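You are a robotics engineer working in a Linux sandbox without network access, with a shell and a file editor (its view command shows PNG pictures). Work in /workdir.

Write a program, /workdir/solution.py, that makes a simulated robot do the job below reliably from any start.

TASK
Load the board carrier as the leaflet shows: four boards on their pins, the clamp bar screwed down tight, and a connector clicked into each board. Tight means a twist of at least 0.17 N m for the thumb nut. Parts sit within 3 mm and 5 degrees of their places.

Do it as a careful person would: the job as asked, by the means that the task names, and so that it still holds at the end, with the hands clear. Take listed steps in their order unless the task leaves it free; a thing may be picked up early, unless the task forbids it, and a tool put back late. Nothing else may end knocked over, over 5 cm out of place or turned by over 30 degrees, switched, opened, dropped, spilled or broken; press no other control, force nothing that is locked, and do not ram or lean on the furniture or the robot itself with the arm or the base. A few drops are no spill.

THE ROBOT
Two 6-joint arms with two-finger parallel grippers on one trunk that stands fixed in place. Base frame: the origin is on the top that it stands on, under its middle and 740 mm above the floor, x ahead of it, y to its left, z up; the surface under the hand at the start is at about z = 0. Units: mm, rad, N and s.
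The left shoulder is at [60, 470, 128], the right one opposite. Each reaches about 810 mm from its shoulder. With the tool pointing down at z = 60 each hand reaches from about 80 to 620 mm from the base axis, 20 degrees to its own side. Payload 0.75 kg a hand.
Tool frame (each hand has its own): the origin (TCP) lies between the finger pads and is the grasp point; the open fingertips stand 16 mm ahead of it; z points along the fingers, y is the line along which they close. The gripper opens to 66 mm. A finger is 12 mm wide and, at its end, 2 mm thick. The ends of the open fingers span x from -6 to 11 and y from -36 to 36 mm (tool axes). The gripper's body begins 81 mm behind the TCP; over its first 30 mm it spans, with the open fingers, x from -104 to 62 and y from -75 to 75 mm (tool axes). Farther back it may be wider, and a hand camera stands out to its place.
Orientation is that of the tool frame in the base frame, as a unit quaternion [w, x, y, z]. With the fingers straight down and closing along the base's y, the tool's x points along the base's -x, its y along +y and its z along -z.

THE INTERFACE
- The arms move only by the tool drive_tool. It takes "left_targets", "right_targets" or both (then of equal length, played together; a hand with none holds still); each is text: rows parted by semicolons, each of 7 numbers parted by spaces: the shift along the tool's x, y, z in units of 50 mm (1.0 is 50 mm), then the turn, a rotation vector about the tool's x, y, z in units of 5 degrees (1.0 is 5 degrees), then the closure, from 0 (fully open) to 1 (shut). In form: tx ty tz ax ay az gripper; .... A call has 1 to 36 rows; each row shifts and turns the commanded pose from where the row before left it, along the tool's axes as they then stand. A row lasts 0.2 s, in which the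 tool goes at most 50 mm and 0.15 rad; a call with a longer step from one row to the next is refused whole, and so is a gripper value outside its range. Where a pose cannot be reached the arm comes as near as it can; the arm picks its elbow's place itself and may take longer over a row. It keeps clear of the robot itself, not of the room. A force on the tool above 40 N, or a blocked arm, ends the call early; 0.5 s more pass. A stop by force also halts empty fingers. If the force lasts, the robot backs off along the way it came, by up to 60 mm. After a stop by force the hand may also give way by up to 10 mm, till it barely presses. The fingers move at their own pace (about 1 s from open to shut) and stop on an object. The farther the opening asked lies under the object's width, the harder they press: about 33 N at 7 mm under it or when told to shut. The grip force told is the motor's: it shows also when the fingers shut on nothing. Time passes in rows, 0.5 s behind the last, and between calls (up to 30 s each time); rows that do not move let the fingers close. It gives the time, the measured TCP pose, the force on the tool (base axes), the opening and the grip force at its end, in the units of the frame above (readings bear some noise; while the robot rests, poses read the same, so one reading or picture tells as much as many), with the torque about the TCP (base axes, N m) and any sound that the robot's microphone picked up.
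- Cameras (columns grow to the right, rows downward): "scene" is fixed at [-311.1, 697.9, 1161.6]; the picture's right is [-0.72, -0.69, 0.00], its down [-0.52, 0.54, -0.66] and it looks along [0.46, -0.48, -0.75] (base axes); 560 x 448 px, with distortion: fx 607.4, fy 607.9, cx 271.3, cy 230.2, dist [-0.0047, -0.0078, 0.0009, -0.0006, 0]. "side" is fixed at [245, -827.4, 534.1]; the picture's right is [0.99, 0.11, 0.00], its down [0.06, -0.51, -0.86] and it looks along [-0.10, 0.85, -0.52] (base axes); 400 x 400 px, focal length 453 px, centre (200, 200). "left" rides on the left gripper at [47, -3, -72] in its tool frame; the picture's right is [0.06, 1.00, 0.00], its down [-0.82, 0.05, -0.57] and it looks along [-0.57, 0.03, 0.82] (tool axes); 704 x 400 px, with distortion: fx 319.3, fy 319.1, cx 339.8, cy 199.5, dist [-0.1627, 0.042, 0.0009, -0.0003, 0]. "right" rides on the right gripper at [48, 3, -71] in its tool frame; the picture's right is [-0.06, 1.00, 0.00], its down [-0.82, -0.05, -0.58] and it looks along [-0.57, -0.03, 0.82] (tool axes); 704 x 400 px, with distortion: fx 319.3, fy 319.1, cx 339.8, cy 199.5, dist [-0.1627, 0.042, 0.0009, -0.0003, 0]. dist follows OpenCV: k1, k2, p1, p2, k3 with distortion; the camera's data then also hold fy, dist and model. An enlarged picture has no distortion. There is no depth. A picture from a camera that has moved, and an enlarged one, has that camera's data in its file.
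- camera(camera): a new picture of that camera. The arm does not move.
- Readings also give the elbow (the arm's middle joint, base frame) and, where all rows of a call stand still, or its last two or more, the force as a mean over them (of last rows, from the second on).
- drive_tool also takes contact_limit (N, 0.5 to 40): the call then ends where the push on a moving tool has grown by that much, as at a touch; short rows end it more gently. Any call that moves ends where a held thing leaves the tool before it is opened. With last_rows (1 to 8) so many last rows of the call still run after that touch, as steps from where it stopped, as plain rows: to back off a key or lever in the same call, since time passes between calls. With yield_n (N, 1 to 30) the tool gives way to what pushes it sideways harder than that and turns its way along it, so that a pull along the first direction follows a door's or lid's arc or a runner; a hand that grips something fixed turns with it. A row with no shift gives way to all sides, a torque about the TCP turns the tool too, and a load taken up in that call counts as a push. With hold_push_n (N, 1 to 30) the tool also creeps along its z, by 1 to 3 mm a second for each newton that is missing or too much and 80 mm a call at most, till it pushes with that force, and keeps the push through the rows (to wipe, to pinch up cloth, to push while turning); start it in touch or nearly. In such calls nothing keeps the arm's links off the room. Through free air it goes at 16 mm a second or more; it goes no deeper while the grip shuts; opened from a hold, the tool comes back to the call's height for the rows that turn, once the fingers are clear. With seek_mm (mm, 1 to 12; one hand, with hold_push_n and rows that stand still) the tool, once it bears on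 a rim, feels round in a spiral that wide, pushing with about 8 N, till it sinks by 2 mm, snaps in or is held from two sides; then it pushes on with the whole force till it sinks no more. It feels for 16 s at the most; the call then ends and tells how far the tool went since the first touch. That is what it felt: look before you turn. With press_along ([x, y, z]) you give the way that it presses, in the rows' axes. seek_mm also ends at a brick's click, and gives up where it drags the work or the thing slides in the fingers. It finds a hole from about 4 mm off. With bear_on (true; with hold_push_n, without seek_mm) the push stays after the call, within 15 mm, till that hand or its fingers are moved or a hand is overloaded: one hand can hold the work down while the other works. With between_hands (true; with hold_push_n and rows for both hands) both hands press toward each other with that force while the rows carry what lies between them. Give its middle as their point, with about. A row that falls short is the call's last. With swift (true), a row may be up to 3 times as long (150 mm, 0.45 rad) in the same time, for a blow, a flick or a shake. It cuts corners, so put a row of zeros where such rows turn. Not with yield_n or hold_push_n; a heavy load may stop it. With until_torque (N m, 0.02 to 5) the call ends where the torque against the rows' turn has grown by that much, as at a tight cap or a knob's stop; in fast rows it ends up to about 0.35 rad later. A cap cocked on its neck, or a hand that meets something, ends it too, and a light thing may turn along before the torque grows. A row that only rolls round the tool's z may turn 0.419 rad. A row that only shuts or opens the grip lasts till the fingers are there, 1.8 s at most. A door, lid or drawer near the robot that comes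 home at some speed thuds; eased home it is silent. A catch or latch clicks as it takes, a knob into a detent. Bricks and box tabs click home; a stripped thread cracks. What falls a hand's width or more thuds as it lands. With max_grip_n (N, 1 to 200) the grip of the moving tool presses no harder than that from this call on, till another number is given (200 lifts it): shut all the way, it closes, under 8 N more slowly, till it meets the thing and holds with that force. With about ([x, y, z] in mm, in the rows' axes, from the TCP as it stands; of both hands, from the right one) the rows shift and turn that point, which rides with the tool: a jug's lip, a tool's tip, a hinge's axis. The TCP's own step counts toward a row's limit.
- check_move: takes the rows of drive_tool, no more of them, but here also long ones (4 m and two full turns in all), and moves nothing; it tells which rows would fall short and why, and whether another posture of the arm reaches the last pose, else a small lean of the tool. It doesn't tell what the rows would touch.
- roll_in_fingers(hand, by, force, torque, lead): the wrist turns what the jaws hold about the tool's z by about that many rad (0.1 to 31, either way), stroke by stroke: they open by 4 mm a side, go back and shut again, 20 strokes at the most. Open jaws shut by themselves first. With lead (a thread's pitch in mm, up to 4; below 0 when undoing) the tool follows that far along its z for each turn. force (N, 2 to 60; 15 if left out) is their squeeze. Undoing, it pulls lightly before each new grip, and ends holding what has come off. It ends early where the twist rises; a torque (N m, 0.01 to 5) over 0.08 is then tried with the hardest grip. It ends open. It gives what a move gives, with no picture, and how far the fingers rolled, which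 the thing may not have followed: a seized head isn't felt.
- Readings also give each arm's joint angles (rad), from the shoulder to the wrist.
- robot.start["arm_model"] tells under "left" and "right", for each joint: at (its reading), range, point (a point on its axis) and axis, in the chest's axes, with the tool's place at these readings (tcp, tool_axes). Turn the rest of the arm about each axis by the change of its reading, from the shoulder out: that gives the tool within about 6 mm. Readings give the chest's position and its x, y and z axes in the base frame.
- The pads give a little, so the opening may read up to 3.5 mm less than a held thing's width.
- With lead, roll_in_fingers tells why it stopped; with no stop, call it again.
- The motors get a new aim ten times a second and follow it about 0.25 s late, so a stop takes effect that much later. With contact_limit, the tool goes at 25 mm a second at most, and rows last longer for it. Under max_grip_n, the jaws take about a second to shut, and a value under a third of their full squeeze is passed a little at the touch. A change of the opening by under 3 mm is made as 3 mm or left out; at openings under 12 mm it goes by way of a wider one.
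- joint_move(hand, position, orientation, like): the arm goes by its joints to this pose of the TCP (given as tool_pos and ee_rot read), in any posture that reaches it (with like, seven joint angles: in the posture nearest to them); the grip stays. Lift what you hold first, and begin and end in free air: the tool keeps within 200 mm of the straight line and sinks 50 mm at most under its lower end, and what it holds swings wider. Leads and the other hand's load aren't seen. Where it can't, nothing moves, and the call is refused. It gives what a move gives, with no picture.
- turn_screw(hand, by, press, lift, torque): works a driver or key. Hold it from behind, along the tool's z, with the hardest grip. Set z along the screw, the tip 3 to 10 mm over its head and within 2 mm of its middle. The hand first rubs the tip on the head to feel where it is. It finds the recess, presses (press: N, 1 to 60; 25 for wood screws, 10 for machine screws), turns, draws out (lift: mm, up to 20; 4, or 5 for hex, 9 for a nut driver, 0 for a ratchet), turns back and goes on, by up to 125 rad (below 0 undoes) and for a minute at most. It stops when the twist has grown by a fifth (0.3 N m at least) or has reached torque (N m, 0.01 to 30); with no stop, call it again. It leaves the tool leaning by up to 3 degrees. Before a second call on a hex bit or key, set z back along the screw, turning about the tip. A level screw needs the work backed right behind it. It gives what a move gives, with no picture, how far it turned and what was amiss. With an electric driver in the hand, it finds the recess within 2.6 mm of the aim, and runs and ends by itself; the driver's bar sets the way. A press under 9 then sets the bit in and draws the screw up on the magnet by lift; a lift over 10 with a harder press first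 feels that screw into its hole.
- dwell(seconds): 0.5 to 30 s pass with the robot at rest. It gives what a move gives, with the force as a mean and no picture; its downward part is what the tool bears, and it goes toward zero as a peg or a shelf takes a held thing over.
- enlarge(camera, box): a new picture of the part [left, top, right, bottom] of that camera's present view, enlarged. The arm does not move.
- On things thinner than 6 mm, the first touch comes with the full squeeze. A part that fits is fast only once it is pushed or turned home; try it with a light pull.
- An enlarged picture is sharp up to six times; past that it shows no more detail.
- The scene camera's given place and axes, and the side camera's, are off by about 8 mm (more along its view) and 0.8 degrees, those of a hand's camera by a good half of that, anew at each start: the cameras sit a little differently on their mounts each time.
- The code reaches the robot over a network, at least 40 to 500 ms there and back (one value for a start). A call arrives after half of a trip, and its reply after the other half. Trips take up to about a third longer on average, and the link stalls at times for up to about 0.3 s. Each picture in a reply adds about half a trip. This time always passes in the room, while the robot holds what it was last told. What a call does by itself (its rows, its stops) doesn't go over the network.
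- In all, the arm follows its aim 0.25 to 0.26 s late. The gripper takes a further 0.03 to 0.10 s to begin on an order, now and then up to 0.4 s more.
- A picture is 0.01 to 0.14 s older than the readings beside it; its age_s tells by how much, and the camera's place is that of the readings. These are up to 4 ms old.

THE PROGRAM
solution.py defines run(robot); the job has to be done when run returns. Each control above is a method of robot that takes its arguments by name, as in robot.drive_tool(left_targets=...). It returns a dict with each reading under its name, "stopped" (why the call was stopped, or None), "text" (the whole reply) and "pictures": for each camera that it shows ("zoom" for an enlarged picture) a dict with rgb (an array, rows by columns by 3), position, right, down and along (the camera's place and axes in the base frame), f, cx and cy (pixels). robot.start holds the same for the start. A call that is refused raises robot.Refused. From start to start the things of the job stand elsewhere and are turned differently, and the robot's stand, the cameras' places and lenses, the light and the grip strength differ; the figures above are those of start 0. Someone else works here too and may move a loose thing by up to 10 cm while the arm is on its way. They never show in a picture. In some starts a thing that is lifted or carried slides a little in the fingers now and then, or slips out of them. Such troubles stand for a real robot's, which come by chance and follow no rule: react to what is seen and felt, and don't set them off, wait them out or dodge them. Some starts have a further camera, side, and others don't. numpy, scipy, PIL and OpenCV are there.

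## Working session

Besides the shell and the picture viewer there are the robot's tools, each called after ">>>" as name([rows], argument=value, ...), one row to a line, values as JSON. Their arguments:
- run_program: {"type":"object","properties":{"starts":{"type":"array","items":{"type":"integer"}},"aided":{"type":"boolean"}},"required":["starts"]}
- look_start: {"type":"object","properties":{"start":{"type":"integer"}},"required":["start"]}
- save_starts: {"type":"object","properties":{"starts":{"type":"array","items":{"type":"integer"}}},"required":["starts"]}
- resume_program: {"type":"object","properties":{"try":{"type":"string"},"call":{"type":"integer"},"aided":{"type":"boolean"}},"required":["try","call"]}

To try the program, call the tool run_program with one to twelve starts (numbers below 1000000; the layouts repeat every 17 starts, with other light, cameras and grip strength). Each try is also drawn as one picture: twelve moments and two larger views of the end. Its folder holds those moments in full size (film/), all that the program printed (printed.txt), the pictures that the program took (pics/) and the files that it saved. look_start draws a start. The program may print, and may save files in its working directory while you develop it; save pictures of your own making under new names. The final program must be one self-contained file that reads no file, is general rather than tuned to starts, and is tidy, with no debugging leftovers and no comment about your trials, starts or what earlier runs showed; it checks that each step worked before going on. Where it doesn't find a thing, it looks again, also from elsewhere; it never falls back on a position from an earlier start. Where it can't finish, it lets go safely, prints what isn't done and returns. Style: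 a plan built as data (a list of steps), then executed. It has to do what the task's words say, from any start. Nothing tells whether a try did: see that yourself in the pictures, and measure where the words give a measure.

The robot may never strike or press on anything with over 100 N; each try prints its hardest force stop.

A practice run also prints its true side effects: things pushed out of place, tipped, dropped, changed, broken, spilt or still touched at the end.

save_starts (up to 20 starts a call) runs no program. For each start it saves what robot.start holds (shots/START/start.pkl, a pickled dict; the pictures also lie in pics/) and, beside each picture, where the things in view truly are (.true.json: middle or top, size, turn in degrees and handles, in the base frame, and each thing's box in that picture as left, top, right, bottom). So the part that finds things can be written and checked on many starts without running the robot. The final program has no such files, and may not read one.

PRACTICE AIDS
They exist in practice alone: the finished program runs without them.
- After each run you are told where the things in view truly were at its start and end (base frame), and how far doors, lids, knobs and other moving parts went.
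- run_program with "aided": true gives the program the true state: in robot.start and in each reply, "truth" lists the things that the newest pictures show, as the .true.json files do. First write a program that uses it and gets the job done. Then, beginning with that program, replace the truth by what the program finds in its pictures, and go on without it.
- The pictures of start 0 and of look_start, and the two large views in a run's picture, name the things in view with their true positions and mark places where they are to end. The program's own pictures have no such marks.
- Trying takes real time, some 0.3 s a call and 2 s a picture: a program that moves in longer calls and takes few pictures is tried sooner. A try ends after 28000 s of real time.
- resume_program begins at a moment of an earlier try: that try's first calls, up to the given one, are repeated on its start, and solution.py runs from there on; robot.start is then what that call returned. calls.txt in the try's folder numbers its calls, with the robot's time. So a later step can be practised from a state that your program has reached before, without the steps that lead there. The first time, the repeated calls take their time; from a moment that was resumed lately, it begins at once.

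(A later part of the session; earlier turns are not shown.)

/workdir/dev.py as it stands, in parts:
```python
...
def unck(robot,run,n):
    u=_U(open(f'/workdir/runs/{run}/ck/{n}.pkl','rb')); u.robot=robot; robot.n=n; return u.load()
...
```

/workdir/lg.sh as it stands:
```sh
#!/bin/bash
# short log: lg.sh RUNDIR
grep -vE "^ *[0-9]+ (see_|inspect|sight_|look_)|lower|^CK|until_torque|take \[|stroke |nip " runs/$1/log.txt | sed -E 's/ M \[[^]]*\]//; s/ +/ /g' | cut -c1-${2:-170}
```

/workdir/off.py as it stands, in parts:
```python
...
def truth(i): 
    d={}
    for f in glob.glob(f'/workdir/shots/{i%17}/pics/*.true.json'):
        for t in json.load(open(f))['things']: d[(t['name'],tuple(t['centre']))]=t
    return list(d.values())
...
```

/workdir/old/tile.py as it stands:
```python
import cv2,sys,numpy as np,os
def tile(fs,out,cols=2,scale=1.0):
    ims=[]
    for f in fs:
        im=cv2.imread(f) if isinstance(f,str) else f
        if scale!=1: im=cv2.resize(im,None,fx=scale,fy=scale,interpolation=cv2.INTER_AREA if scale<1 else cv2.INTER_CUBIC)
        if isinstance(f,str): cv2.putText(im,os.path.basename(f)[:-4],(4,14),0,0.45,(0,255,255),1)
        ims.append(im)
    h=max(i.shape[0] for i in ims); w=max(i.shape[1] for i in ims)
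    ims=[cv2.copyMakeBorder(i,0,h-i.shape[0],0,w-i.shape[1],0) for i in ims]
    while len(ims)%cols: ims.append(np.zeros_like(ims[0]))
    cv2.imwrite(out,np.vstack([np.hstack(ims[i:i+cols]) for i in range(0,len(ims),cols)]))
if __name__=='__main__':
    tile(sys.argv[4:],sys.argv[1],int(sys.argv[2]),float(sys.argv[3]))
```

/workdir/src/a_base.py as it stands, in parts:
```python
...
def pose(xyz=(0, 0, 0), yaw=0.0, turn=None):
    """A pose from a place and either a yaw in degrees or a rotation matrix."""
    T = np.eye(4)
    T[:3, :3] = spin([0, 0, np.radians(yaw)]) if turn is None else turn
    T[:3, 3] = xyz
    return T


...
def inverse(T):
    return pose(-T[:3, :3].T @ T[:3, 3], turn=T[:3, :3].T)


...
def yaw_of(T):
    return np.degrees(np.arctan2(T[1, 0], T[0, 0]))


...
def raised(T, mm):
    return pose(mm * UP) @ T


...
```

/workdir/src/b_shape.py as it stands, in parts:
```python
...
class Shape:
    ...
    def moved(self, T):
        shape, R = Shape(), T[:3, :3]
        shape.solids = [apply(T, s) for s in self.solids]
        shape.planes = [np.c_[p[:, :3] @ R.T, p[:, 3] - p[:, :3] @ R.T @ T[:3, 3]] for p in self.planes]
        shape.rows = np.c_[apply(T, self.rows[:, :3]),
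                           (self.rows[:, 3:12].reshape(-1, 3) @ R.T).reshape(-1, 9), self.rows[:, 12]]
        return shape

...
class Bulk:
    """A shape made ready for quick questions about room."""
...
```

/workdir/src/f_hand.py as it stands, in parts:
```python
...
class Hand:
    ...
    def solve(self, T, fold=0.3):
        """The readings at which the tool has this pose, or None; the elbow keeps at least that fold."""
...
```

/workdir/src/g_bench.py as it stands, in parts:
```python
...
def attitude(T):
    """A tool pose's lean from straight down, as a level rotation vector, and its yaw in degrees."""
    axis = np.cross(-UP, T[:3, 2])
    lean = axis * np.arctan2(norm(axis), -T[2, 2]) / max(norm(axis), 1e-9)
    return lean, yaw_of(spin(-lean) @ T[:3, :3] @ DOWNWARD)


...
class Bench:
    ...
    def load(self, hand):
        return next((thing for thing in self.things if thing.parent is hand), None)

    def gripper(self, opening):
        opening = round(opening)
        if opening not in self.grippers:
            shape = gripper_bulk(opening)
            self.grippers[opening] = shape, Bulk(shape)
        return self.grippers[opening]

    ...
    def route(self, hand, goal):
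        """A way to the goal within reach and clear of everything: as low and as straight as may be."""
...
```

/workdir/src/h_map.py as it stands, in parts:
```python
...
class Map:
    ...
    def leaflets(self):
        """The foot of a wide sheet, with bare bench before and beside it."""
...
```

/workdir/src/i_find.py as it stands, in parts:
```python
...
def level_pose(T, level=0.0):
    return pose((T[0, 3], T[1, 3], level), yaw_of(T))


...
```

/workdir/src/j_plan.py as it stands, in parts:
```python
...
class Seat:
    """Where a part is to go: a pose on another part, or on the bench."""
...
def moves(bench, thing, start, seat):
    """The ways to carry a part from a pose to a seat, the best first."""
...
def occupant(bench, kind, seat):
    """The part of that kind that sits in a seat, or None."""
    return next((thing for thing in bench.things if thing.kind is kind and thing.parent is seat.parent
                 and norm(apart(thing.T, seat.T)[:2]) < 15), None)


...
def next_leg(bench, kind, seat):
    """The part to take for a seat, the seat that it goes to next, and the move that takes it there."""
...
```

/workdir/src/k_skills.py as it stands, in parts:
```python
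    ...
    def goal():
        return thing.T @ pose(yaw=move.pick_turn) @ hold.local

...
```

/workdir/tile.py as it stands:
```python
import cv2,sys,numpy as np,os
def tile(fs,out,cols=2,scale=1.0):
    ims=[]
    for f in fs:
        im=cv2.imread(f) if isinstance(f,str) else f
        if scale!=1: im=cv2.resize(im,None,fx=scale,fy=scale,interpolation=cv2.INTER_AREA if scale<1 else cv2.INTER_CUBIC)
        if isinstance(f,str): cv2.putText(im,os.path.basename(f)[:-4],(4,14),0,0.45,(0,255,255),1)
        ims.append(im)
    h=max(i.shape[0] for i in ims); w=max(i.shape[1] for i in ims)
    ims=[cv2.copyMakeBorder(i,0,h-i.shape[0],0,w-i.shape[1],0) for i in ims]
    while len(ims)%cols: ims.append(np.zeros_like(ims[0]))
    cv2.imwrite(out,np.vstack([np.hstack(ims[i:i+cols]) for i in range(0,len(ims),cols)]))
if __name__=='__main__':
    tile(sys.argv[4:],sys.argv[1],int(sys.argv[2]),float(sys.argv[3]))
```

```bash
cd /workdir && ./lg.sh 029_start37 260 | tail -42; ls runs/029_start37/ck; echo; ./lg.sh 030_start40 260 | tail -12; ls runs/030_start40/ck; cat x_slip.py off.py
```

```text
done: thumb nut 2 run down
 nut at 52.0 twist [0. 0.33] t 1126.8 [261.52 104.43 106.9 ] F [1.0, 1.1, -3.0] open 39.6
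done: thumb nut 2 tight
 nut at 51.2 twist [0. 0.13 0.2 0.26] t 1235.2 [ 204.75 -165.18 106.17] F [-0.5, 0.5, -4.4] open 39.6
done: thumb nut 1 tight
== connector right 24 0 0.9 True 553
 lined t 1294.7 [-0.3 -1.38 7.6 -1.36 0.24 0.4 ] F [0.1, -2.0, -2.4] open 22.9
 [589] drive_tool {'hold_push_n': 6, 'seek_mm': 3} stopped=None {'t': 1323.8, 'the right tool went since the first touch': [-0.7, 0.0, 0.0]}
 sought t 1323.8 [-0.78 -0.37 0.85 -0.36 -1.32 -0.2 ] F [2.5, -5.4, 8.6] open 22.9
 looked t 1323.8 [-0.45 0.25 1.28 -0.6 -0.69 0.08] F [2.5, -5.4, 8.6] open 22.9
 [591] drive_tool {'hold_push_n': 20} stopped=None {'t': 1326.4, 'heard': 'snap'}
 press 20 t 1326.4 [ 240.59 -126.14 54.62] F [1.8, -7.1, 22.3] open 22.9
 seated t 1335.4 [ 0.04 -0.03 0.47 0.22 -0.06 0.36] F [-0.2, 0.1, -2.2] open 40.0
done: connector clicked into board 1
== connector right 24 0 0.3 True 597
 lined t 1395.5 [ 0.49 0.87 7.19 0.8 -0.68 -0.03] F [2.6, 4.5, 10.5] open 22.9
 [632] drive_tool {'hold_push_n': 6, 'seek_mm': 3} stopped=None {'t': 1419.5, 'the right tool went since the first touch': [2.0, 1.0, -1.0]}
 sought t 1419.5 [ 2.69 -0.46 4.45 0.34 0.48 0.67] F [-3.0, 6.2, 8.3] open 22.9
 looked t 1419.5 [0.49 0. 1.52 0.05 1.04 0.16] F [-3.0, 6.2, 8.3] open 22.9
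 [634] drive_tool {'hold_push_n': 20} stopped=None {'t': 1422.2, 'heard': 'snap'}
 press 20 t 1422.2 [254.36 -68.04 56.16] F [-6.2, -1.3, 18.8] open 22.9
 seated t 1431.4 [ 0.12 -0.1 0.39 -0.14 0.29 0.3 ] F [0.8, 0.2, -3.1] open 40.0
done: connector clicked into board 2
== connector right 24 0 0.3 True 640
setback at 'connector clicked into board 3': no clear way for the right hand
 TRACE route:110 < travel:118 < pick:107 < install:230 < plug_in:17 < carry_out:65
 TRUTH [('d carrier', [245.0, -33.0, 31.0], 79.0, [0.0, 63.0]), ('sor board', [251.0, -3.0, 37.0], 79.0, [32.0, 43.0]), ('sor board', [239.0, -62.0, 37.0], 78.0, [32.0, 43.0]), ('sor board', [262.0, 55.0, 37.0], 79.0, [32.0, 42.0]), ('sor board', [227.0, -121.
missing []
== connector right 24 0 0.3 True 683
setback at 'connector clicked into board 3': no clear way for the right hand
 TRACE route:110 < travel:118 < lodge:151 < install:232 < plug_in:17 < carry_out:65
 TRUTH [('d carrier', [245.0, -33.0, 31.0], 79.0, [0.0, 63.0]), ('sor board', [251.0, -3.0, 37.0], 79.0, [32.0, 43.0]), ('sor board', [239.0, -62.0, 37.0], 78.0, [32.0, 43.0]), ('sor board', [262.0, 55.0, 37.0], 79.0, [32.0, 42.0]), ('sor board', [227.0, -121.
setback at 'connector clicked into board 3': no clear way for the right hand
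 TRACE route:110 < travel:118 < lodge:151 < free_hand:41 < recover:53 < carry_out:63
 TRUTH [('d carrier', [245.0, -33.0, 31.0], 79.0, [0.0, 63.0]), ('sor board', [251.0, -3.0, 37.0], 79.0, [32.0, 43.0]), ('sor board', [239.0, -62.0, 37.0], 78.0, [32.0, 43.0]), ('sor board', [262.0, 55.0, 37.0], 79.0, [32.0, 42.0]), ('sor board', [227.0, -121.
setback at 'connector clicked into board 3': no clear way for the right hand
 TRACE route:110 < travel:118 < lodge:151 < free_hand:41 < recover:53 < carry_out:63
 TRUTH [('d carrier', [245.0, -33.0, 31.0], 79.0, [0.0, 63.0]), ('sor board', [251.0, -3.0, 37.0], 79.0, [32.0, 43.0]), ('sor board', [239.0, -62.0, 37.0], 78.0, [32.0, 43.0]), ('sor board', [262.0, 55.0, 37.0], 79.0, [32.0, 42.0]), ('sor board', [227.0, -121.
 [705] drive_tool {'contact_limit': 6} stopped=None {'t': 1599.8}
 [706] drive_tool {'contact_limit': 6} stopped=None {'t': 1604.1}
NOT DONE: connector clicked into board 3; connector clicked into board 4; hands clear
WALL 1711.5547823905945
0.pkl
117.pkl
160.pkl
196.pkl
247.pkl
304.pkl
349.pkl
390.pkl
428.pkl
466.pkl
497.pkl
553.pkl
597.pkl
6.pkl
640.pkl
683.pkl
74.pkl

 slid [ 0.1 -0.4 -0.7 -1.1 -0.5 -0.1]
 lined t 674.3 [ 0.26 -0.54 3.13 0.45 -0.37 -0.39] F [0.8, 1.1, 2.6] open 10.8
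== nut [ 437.08 -277.99 4.79] -0.7581305409672051 right 24 0 386
 picked t 710.5 [ 431.05 -279.78 60.75] F [0.7, 0.6, -2.9] open 23.2
 far t 715.5 [181.59 -97.43 101.05] F [-1.9, -5.0, -2.6] open 23.2
 slid [ 0. 0.1 -0.4 -0.3 -0.2 -0.1]
 lined t 735.0 [ 1.01 1.09 3.17 -0.19 0.7 -0.45] F [0.1, 0.7, 1.1] open 23.0
== nut [ 427.16 -204.22 4.36] -1.226358585637733 right 24 0 422
 picked t 786.3 [ 426.58 -203.52 59.07] F [0.3, 0.4, -4.1] open 23.2
 far t 790.8 [181.62 -96.81 96.17] F [1.0, 4.9, -0.2] open 23.2
 slid [ 0.3 0.2 0.5 -0.4 -0. -0. ]
 lined t 814.5 [ 0.08 0.25 2.71 -0.29 0.84 -0.46] F [0.7, -0.4, 2.1] open 23.2
113.pkl
143.pkl
175.pkl
181.pkl
213.pkl
245.pkl
282.pkl
312.pkl
346.pkl
386.pkl
422.pkl
from dev import *
def slip(robot):
    sys.stdout=open('log.txt','w',buffering=1); watch(quiet=True); robot=Spy(robot)
    b=Bench(robot); get_ready(b); take_stock(b)
    todo=[t for t in b.things if t.kind is CONNECTOR]+[t for t in b.things if t.kind is NUT]
    for th in todo*2:
        if th not in b.things: continue
        seat=Seat(None,level_pose(th.T)); ms=moves(b,th,th.T,seat)
        if not ms: print('no move',th.kind.name); continue
        m=ms[0]; h=m.hand; print('==',th.kind.name,th.T[:3,3],yaw_of(th.T),h.name,m.hold.width,m.hold.lean,robot.n)
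        try:
            ck(robot,'pick',b,th)
            pick(b,th,m); tell(h,'picked')
            far=pose(np.r_[(b.carrier.T[:2,3]+[0,np.sign(h.linkage.base[1])*60]),110],turn=h.T[:3,:3])
            try: b.travel(h,far)
            except NoWay: print('noway')
            tell(h,'far'); before=th.local; see_held(b,h.snap(th.corners,8),th,True); print('   slid',(untwist(inverse(before)@th.local)*DEG).round(1))
            lodge(b,th,m.origin,m); let_go(b,th,m.origin,m)
        except Setback as e:
            print('setback',e); tell(h,'at'); print('   TEXT',h.reply['text'][-300:].replace('\n','|'))
            p=h.T[:3,3].copy(); b.things.remove(th); v=h.snap(); cv2.imwrite(f'slip{robot.n}a.jpg',v.rgb[:,:,::-1]); h.open_to(66); h.rise(40)
            try:
                b.visit(h,b.viewpoints(h,np.r_[p[:2],10],230)); v=h.snap(np.r_[p[:2],0]+block((-60,60),(-60,60),(0,30))); cv2.imwrite(f'slip{robot.n}b.jpg',v.rgb[:,:,::-1])
            except Setback as e: print(e)
            print('   TRUTH',[t for t in robot.truth if norm(p[:2]-t['centre'][:2])<70 and th.kind.name in t['name']])
from dev import *
def truth(i): 
    d={}
    for f in glob.glob(f'/workdir/shots/{i%17}/pics/*.true.json'):
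        for t in json.load(open(f))['things']: d[(t['name'],tuple(t['centre']))]=t
    return list(d.values())
def load(run):
    D=pickle.load(open(f'/workdir/runs/{run}/log.pkl','rb'))
    class R: start=D['start']
    b=Bench(R); vs=[]
    for d in D['views']:
        v=View.__new__(View); v.__dict__.update(d); v.rgb=v.rgb.astype(np.float32); v.tone=cv2.GaussianBlur(np.sqrt(v.rgb+12)*16,(0,0),0.7); v.hand=b.hands[d['hand']=='right']; v.hand.locate(v); vs.append(v)
    return b,vs
def mapim(m): return (np.clip(np.exp(m.tint)*[110,140,170],0,255)[::-1,::-1,::-1]*m.shown[::-1,::-1,None]).astype(np.uint8).copy()
RUNS=sorted(os.path.basename(r) for r in glob.glob('/workdir/runs/013_*'))
```

```bash
cd /workdir && cat > t7.py <<'E'
from dev import *
class R: n=0
def diag(b,hand,goal):
    start=hand.T; load=b.load(hand); shape,body=b.gripper(hand.opening)
    if load:
        sagged = inverse(start) @ raised(load.T, -load.kind.sag)
        body = Bulk(shape + load.kind.bulk.moved(load.local) + load.kind.bulk.moved(sagged))
    room=b.room([load],hand)
    print('start',start[:3,3],attitude(start),hand.angles,'gap',b.gap(room,body,start,30))
    print('goal',goal[:3,3],attitude(goal),hand.solve(goal,0.2),'gap',b.gap(room,body,goal,30))
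    for z in (60,90,120,160,210): 
        T=pose(np.r_[goal[:2,3],z],turn=goal[:3,:3]); print(z,hand.solve(T,0.2),b.gap(room,body,T,40))
    try: t=time.time(); w=b.route(hand,goal); print('ok',len(w),time.time()-t)
    except NoWay as e: print(e,time.time()-t)
if __name__=='__main__':
    b,plan=unck(R(),'029_start37',640)
    for h in b.hands: h.drift=np.zeros(6)
    pad=plan[0][2]; seat=Seat(occupant(b,BOARD,pad),pose(SOCKET))
    th,stop,m=next_leg(b,CONNECTOR,seat); print(th.T[:3,3],yaw_of(th.T),m.hand.name,m.hold.width,m.hold.lean,m.price)
    print(b.leaflets.solids)
    m.hand.opening=40
    diag(b,m.hand,raised(th.T@pose(yaw=m.pick_turn)@m.hold.local,45))
    for mv in moves(b,th,th.T,seat): print(mv.hand.name,mv.hold.width,mv.hold.lean,mv.price)
    b,th=unck(R(),'030_start40',175)
    for h in b.hands: h.drift=np.zeros(6)
    seat=Seat(None,level_pose(th.T)); m=moves(b,th,th.T,seat)[0]; m.hand.opening=40
    diag(b,m.hand,raised(th.T@pose(yaw=m.pick_turn)@m.hold.local,45))
E
python3 t7.py; grep -n "setback" -B3 -A3 runs/030_start40/log.txt | cut -c1-200
```

```text
[ 136.25 -304.97    0.  ] -61.775087646504836 right 24 0 0.3
[array([[ 510., -208.,    0.],
       [ 510.,  236.,    0.],
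       [ 723., -208.,    0.],
       [ 723.,  236.,    0.],
       [ 610., -208.,  278.],
       [ 610.,  236.,  278.],
       [ 628., -208.,  278.],
       [ 628.,  236.,  278.]]), array([[518.58, 431.53,   0.  ],
       [472.17, 873.09,   0.  ],
       [730.42, 453.79,   0.  ],
       [684.01, 895.36,   0.  ],
       [618.04, 441.98, 278.  ],
       [571.62, 883.55, 278.  ],
       [635.94, 443.86, 278.  ],
       [589.53, 885.43, 278.  ]])]
start [266.97 -79.92  95.54] (array([-0.02, -0.01,  0.  ]), np.float64(167.15239430338238)) [ 1.1   0.35  1.53 -0.03  1.26 -1.8 ] gap 10.846220366372599
goal [ 136.25 -304.97   66.5 ] (array([ 0., -0.,  0.]), np.float64(28.224912353495167)) [ 1.15 -0.43  2.56 -0.01  1.01  0.66] gap 12.5
60 [ 1.15 -0.42  2.57 -0.01  0.98  0.66] 9.5
90 [ 1.15 -0.48  2.5  -0.01  1.12  0.66] 12.699662127026102
120 [ 1.15 -0.53  2.43 -0.01  1.24  0.66] 31.0
160 [ 1.15 -0.57  2.32 -0.01  1.4   0.66] 40.0
210 [ 1.15 -0.59  2.16 -0.01  1.57  0.66] 40.0
no clear way for the right hand 0.38343214988708496
right 24 0 0.3
right 24 12 1.1378704281170167
start [ 331.88 -289.44   65.23] (array([-0.02,  0.02,  0.  ]), np.float64(102.6313215489239)) [ 0.6   0.07  2.07 -0.06  1.01 -1.22] gap 13.286072439256998
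goal [ 211.07 -387.57   66.5 ] (array([ 0., -0.,  0.]), np.float64(75.6879595539625)) [ 0.52 -0.47  2.59 -0.06  1.   -0.84] gap 4.508658123110251
60 [ 0.52 -0.45  2.61 -0.06  0.96 -0.84] 4.508658123110251
90 [ 0.52 -0.52  2.54 -0.06  1.1  -0.84] 4.508658123110251
120 [ 0.52 -0.57  2.46 -0.06  1.23 -0.84] 29.335941860773232
160 [ 0.52 -0.61  2.35 -0.06  1.38 -0.84] 40.0
210 [ 0.52 -0.62  2.19 -0.06  1.55 -0.84] 40.0
no clear way for the right hand 0.3208506107330322
19-      lower 2.0 t 343.7 [ 0.48  0.5  -0.87 -0.03  0.21 -0.35] F [-1.6, -1.8, 12.4] M [-0.06, 0.24, -0.06] open 10.8
20-== connector [ 211.07 -387.57    0.  ] 75.6879595539625 right 12 0 175
21-CK 175 pick
22:setback no clear way for the right hand
23-      at t 351.4 [ 331.69 -289.89   66.13] F [0.9, 0.2, -4.5] M [0.12, -0.1, 0.0] open 40.0
24-   TEXT g: 40.0|right_finger_force: 0.1|right_joint angles: [0.606, 0.065, 0.0, 2.072, -0.065, 1.012, -1.223]|right_elbow: [125.1, -425.0, 424.1]|right joints allow a turn about the tool's z of: [4
25-   TRUTH [{'name': 'sensor connector', 'centre': [342.0, -289.0, 19.0], 'size': [24.0, 14.0, 38.0], 'yaw': 104.0, 'tilt': 0, 'foot_top_z': [0.0, 38.0]}, {'name': 'sensor connector', 'centre': [279.
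```

```bash
cd /workdir && cp -r src old/src_034 && python3 - <<'E'
from off import *
seen={}
for i in range(17):
    for t in truth(i): seen.setdefault(t['name'],set()).add((tuple(t['size']),tuple(t['foot_top_z'])))
for k,v in seen.items(): print(k,sorted(v)[:3],len(v))
E
grep -n "setback" -B6 -A2 runs/029_start38/log.txt | cut -c1-220 | head -70
```

```text
board carrier [((300.0, 110.0, 63.0), (0.0, 63.0))] 1
sensor board [((44.0, 54.0, 11.0), (12.0, 23.0))] 1
clamp bar [((290.0, 16.0, 10.0), (12.0, 22.0))] 1
sensor connector [((24.0, 14.0, 38.0), (0.0, 38.0))] 1
thumb nut [((24.0, 24.0, 14.0), (0.0, 14.0))] 1
scorched sensor plug [((24.0, 14.0, 38.0), (0.0, 38.0))] 1
sensor unit leaflet [((420.0, 193.0, 265.0), (0.0, 265.0))] 1
red scrap tray [((120.0, 100.0, 30.0), (0.0, 30.0))] 1
board rest [((140.0, 160.0, 12.0), (0.0, 12.0))] 1
bar rest [((220.0, 36.0, 12.0), (0.0, 12.0))] 1
carrier leaflet [((420.0, 193.0, 265.0), (0.0, 265.0))] 1
63-done: board 4 on its pins
64-CK 113 board 3 on its pins
65-== board left 44 0 0.3 True 113
66- 47 see_resti l board f=0.77 L=817 at [329.9 303.3  11.1] yaw -75.1 tilt 0.2 d [-0.4 -0.3 -0.9  0.1 -0.1  0. ] 0.1s
67- 48 see_resti l board f=0.74 L=807 at [329.9 303.3  11.3] yaw -75.1 tilt 0.3 d [-0.  -0.   0.2  0.2 -0.2 -0. ] 0.1s
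68-   [127] drive_tool {} stopped=stopped in row 8 (left hand): the held thing left the tool; the commanded pose is now the measured one {'t': 312.6, 'stopped in row 8 (left hand)': 'the held thing left the tool; the com
69:setback at 'board 3 on its pins': the left hand was stopped: stopped in row 8 (left hand): the held thing left the tool; the commanded pose is now the measured one
70-   TRACE play:77 < shift:102 < rise:148 < pick:123 < install:230 < carry_out:65
71-   TRUTH [('d carrier', [249.0, 14.0, 31.0], -98.0, [0.0, 63.0]), ('sor board', [228.0, 357.0, 17.0], -76.0, [12.0, 23.0]), ('sor board', [238.0, -76.0, 37.0], -98.0, [32.0, 43.0]), ('sor board', [310.0, 374.0, 17.0],
--
116-done: board 3 on its pins
117-CK 218 board 2 on its pins
118-== board left 44 0 0.3 True 218
119- 81 see_resti l board f=0.73 L=816 at [232.2 358.   11.4] yaw -76.2 tilt 0.2 d [-2.   0.1 -0.6  0.1 -0.1 -0.2] 0.2s
120- 82 see_resti l board f=0.74 L=807 at [232.2 357.8  11.8] yaw -76.1 tilt 0.2 d [ 0.  -0.1  0.4  0.2 -0.1  0. ] 0.1s
121-   [231] drive_tool {} stopped=stopped in row 7 (left hand): the held thing left the tool; the commanded pose is now the measured one {'t': 566.2, 'stopped in row 7 (left hand)': 'the held thing left the tool; the co
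122:setback at 'board 2 on its pins': the left hand was stopped: stopped in row 7 (left hand): the held thing left the tool; the commanded pose is now the measured one
123-   TRACE play:77 < shift:102 < rise:148 < pick:123 < install:230 < carry_out:65
124-   TRUTH [('d carrier', [249.0, 14.0, 31.0], -98.0, [0.0, 63.0]), ('sor board', [224.0, 360.0, 17.0], -75.0, [12.0, 23.0]), ('sor board', [238.0, -76.0, 37.0], -98.0, [32.0, 43.0]), ('sor board', [310.0, 374.0, 17.0]
--
195-done: board 1 on its pins
196-CK 365 clamp bar on the studs
197-== bar left 16 0 0.5 True 365
198-124 see_resti l bar f=0.95 L=332 at [371.4   3.7  12. ] yaw 92.0 tilt 0.0 d [-1.1  2.1  0.   0.   0.  -0.1] 0.1s
199-125 see_resti l bar f=0.94 L=322 at [371.3   3.8  11.7] yaw 91.9 tilt 0.0 d [-0.1  0.  -0.4 -0.  -0.  -0.1] 0.2s
200-   [381] drive_tool {} stopped=stopped in row 7 (left hand): the held thing left the tool; the commanded pose is now the measured one {'t': 910.8, 'stopped in row 7 (left hand)': 'the held thing left the tool; the co
201:setback at 'clamp bar on the studs': the left hand was stopped: stopped in row 7 (left hand): the held thing left the tool; the commanded pose is now the measured one
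202-   TRACE play:77 < travel:119 < lodge:151 < install:232 < carry_out:65
203-   TRUTH [('d carrier', [249.0, 14.0, 31.0], -98.0, [0.0, 63.0]), ('sor board', [253.0, 43.0, 37.0], -97.0, [32.0, 43.0]), ('sor board', [238.0, -76.0, 37.0], -98.0, [32.0, 43.0]), ('sor board', [261.0, 103.0, 37.0],
--
245-153 see_held l bar f=0.91 L=288 at [266.9  13.3  41.9] yaw -97.5 tilt 0.6 d [ 0.3  1.9 -0.6  1.7 -0.3  0.1] 0.1s
246-154 see_resti l carri f=0.56 L=960 at [255.8  14.1  -0.3] yaw -97.5 tilt 0.4 d [-0.3  0.7 -0.3  0.2 -0.3 -0.1] 0.3s
247-      looked t 1144.2 [-0.51  0.97 -0.39 -0.24 -0.33  0.05] F [-0.4, -2.0, 12.7] M [0.33, 0.07, 0.0] open 15.4
248-155 see_resti l carri f=0.57 L=1478 at [256.   13.6  -1.6] yaw -97.5 tilt 0.1 d [ 0.2 -0.5 -1.6 -0.1 -0.1  0.1] 0.8s
249-156 see_resti l bar f=0.94 L=329 at [267.9  16.2  43.7] yaw -97.5 tilt 0.1 d [ 0.1  4.1  2.8  0.1 -0.   0. ] 0.1s
250-      seated t 1152.9 [0.1  4.12 2.76 0.12 0.09 0.01] F [-0.2, -1.7, -3.8] M [-0.18, -0.03, 0.02] open 26.2
251:setback at 'clamp bar on the studs': the bar does not sit in its place
252-   TRACE check_seated:214 < install:238 < carry_out:65
253-   TRUTH [('d carrier', [249.0, 14.0, 31.0], -98.0, [0.0, 63.0]), ('sor board', [253.0, 43.0, 37.0], -98.0, [32.0, 43.0]), ('sor board', [238.0, -76.0, 37.0], -98.0, [32.0, 43.0]), ('sor board', [261.0, 103.0, 37.0],
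--
271-174 inspect r nut f=0.17 L=135 at [ 433.4 -263.4   -0.6] yaw -0.5 tilt 0.1 d [-6.6  0.6 -0.6 -0.   0.1 -0.5] 0.1s
272-175 inspect r conne f=0.54 L=302 at [ 434.1 -265.8   -0.4] yaw -169.2 tilt 0.3 d [  -5.9   -1.8   -0.4    0.1    0.4 -169.2] 0.5s
273-missing []
274-CK 529 clamp bar on the studs
275-== bar right 16 0 0.0 True 529
276-176 see_resti r bar f=0.33 L=469 at [ 512.7 -574.8   11.1] yaw 0.0 tilt 0.1 d [-15.2 -11.4  -0.9  -0.1   0.1  -0.3] 0.1s
277:setback at 'clamp bar on the studs': the bar is not seen where it should be
278-   TRACE seen:7 < see_resting:18 < pick:111 < install:230 < carry_out:65
279-   TRUTH [('d carrier', [249.0, 14.0, 31.0], -98.0, [0.0, 63.0]), ('sor board', [253.0, 43.0, 37.0], -98.0, [32.0, 43.0]), ('sor board', [238.0, -76.0, 37.0], -98.0, [32.0, 43.0]), ('sor board', [261.0, 103.0, 37.0],
--
297-194 inspect r nut f=0.20 L=137 at [ 120.3 -172.1    0. ] yaw -0.3 tilt 0.1 d [-3.7  1.9  0.  -0.1  0.1 -0.3] 0.0s
298-195 inspect r conne f=0.61 L=320 at [ 119.2 -175.9    0.1] yaw 25.6 tilt 0.2 d [-4.8 -1.9  0.1  0.  -0.2 25.6] 0.3s
299-missing []
300-CK 586 clamp bar on the studs
301-== bar right 16 0 0.0 True 586
302-196 see_resti r bar f=0.32 L=485 at [ 522.  -575.     9.3] yaw 0.1 tilt 0.1 d [ -6.  -11.4  -2.7  -0.1   0.1  -0.1] 0.1s
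303:setback at 'clamp bar on the studs': the bar is not seen where it should be
304-   TRACE seen:7 < see_resting:18 < pick:111 < install:230 < carry_out:65
305-   TRUTH [('d carrier', [249.0, 14.0, 31.0], -98.0, [0.0, 63.0]), ('sor board', [253.0, 43.0, 37.0], -98.0, [32.0, 43.0]), ('sor board', [238.0, -76.0, 37.0], -98.0, [32.0, 43.0]), ('sor board', [261.0, 103.0, 37.0],
```

```bash
cd /workdir && cat runs/0[12]*/log.txt runs/03*/log.txt 2>/dev/null | grep " inspect " | awk '{print $4, substr($5,3), substr($6,3)}' | python3 -c "
import sys,collections
d=collections.defaultdict(list)
for l in sys.stdin:
    k,f,L=l.split(); d[k].append(float(f))
import numpy as np
for k,v in d.items(): print(k,dict(zip(np.arange(0,1,.05).round(2).tolist(),np.histogram(v,np.arange(0,1.01,.05))[0].tolist())))
"; cat runs/02[6-9]*/log.txt runs/03*/log.txt 2>/dev/null | grep -E " see_(resti|held|nut|seat)| look_" | awk '{print $2"_"$4, substr($5,3)}' | python3 -c "
import sys,collections
d=collections.defaultdict(list)
for l in sys.stdin:
    k,f=l.split(); d[k].append(float(f))
import numpy as np
for k,v in d.items(): print(k,len(v),np.percentile(v,[0,2,10,50,90]).round(2))
"
```

```text
board {0.0: 0, 0.05: 0, 0.1: 0, 0.15: 0, 0.2: 1, 0.25: 2, 0.3: 0, 0.35: 0, 0.4: 0, 0.45: 0, 0.5: 10, 0.55: 10, 0.6: 8, 0.65: 14, 0.7: 2, 0.75: 0, 0.8: 0, 0.85: 0, 0.9: 0, 0.95: 0}
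bar {0.0: 0, 0.05: 0, 0.1: 0, 0.15: 0, 0.2: 0, 0.25: 0, 0.3: 0, 0.35: 0, 0.4: 0, 0.45: 0, 0.5: 0, 0.55: 2, 0.6: 2, 0.65: 3, 0.7: 0, 0.75: 0, 0.8: 0, 0.85: 1, 0.9: 11, 0.95: 0}
nut {0.0: 1, 0.05: 1, 0.1: 28, 0.15: 34, 0.2: 55, 0.25: 15, 0.3: 0, 0.35: 0, 0.4: 0, 0.45: 0, 0.5: 0, 0.55: 1, 0.6: 3, 0.65: 1, 0.7: 7, 0.75: 6, 0.8: 12, 0.85: 9, 0.9: 0, 0.95: 0}
conne {0.0: 0, 0.05: 1, 0.1: 5, 0.15: 37, 0.2: 18, 0.25: 4, 0.3: 2, 0.35: 0, 0.4: 1, 0.45: 5, 0.5: 16, 0.55: 34, 0.6: 22, 0.65: 24, 0.7: 4, 0.75: 0, 0.8: 0, 0.85: 0, 0.9: 0, 0.95: 0}Traceback (most recent call last):
  File "<string>", line 5, in <module>
    k,f=l.split(); d[k].append(float(f))
    ^^^
ValueError: not enough values to unpack (expected 2, got 1)
```

```bash
cd /workdir && cat > fstat.sh <<'E'
#!/bin/bash
# fstat.sh LOGS : found-share percentiles per caller/kind
cat "$@" | grep -E "^ *[0-9]+ [a-z_]+ [lr] [a-z]+ f=" | awk '{print $2"_"$4, substr($5,3)}' | python3 -c "
import sys,collections
d=collections.defaultdict(list)
for l in sys.stdin:
    k,f=l.split(); d[k].append(float(f))
import numpy as np
for k,v in sorted(d.items()): print(k,len(v),np.percentile(v,[0,2,10,50,90]).round(2))
"
E
chmod +x fstat.sh; ./fstat.sh runs/02[6-9]*/log.txt runs/03*/log.txt; grep -H " inspect . bar" runs/0[12]*/log.txt | grep -v "f=0.[89]" | cut -c1-130
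```

```text
inspect_bar 15 [0.59 0.59 0.6  0.91 0.94]
inspect_board 29 [0.53 0.53 0.54 0.6  0.69]
inspect_conne 120 [0.14 0.16 0.17 0.57 0.67]
inspect_nut 120 [0.1  0.12 0.17 0.23 0.84]
look_acro_bar 19 [0.78 0.78 0.81 0.88 0.94]
see_held_bar 123 [0.08 0.24 0.61 0.84 0.89]
see_held_board 72 [0.61 0.62 0.64 0.69 0.73]
see_held_conne 20 [0.56 0.56 0.58 0.68 0.74]
see_held_nut 31 [0.73 0.74 0.75 0.81 0.87]
see_nut_nut 31 [0.65 0.67 0.7  0.77 0.82]
see_resti_bar 32 [0.32 0.33 0.49 0.95 0.97]
see_resti_board 76 [0.67 0.67 0.69 0.74 0.78]
see_resti_carri 332 [0.44 0.53 0.56 0.63 0.71]
see_resti_conne 23 [0.6  0.6  0.6  0.67 0.71]
see_resti_nut 34 [0.02 0.46 0.7  0.73 0.77]
see_seat_board 24 [0.4  0.46 0.56 0.64 0.74]
sight_car_carri 118 [0.4  0.41 0.46 0.55 0.69]
runs/016_start20/log.txt: 20 inspect r bar f=0.69 L=939 at [427.3  -5.2  12.1] yaw 90.0 tilt 0.8 d [ 1.3  2.8  0.1 -0.2 -0.8  4. ]
runs/016_start25/log.txt: 21 inspect r bar f=0.69 L=942 at [ 326.3 -222.    12.6] yaw 69.2 tilt 1.1 d [ 0.3  1.   0.6 -0.3 -1.1  4
runs/016_start29/log.txt: 21 inspect l bar f=0.69 L=943 at [388.1   8.6  12.2] yaw 87.5 tilt 0.8 d [ 2.4  0.9  0.2 -0.1 -0.8  4.5]
runs/029_start36/log.txt: 98 inspect r bar f=0.60 L=917 at [ 534.3 -615.6   11.6] yaw -0.1 tilt 0.2 d [ 6.3  0.4 -0.4 -0.1 -0.1  3
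runs/029_start36/log.txt:117 inspect r bar f=0.59 L=861 at [ 534.7 -614.1   12.5] yaw -0.2 tilt 0.4 d [ 4.7 -0.1  0.5  0.4 -0.   3
runs/029_start38/log.txt:159 inspect r bar f=0.61 L=942 at [ 527.9 -563.4   11.6] yaw 0.3 tilt 0.2 d [-2.1  4.6 -0.4  0.1  0.2  4.
runs/029_start38/log.txt:179 inspect r bar f=0.61 L=942 at [ 528.  -563.7   12.3] yaw 0.2 tilt 0.2 d [-2.   6.3  0.3  0.1  0.2  4.
```

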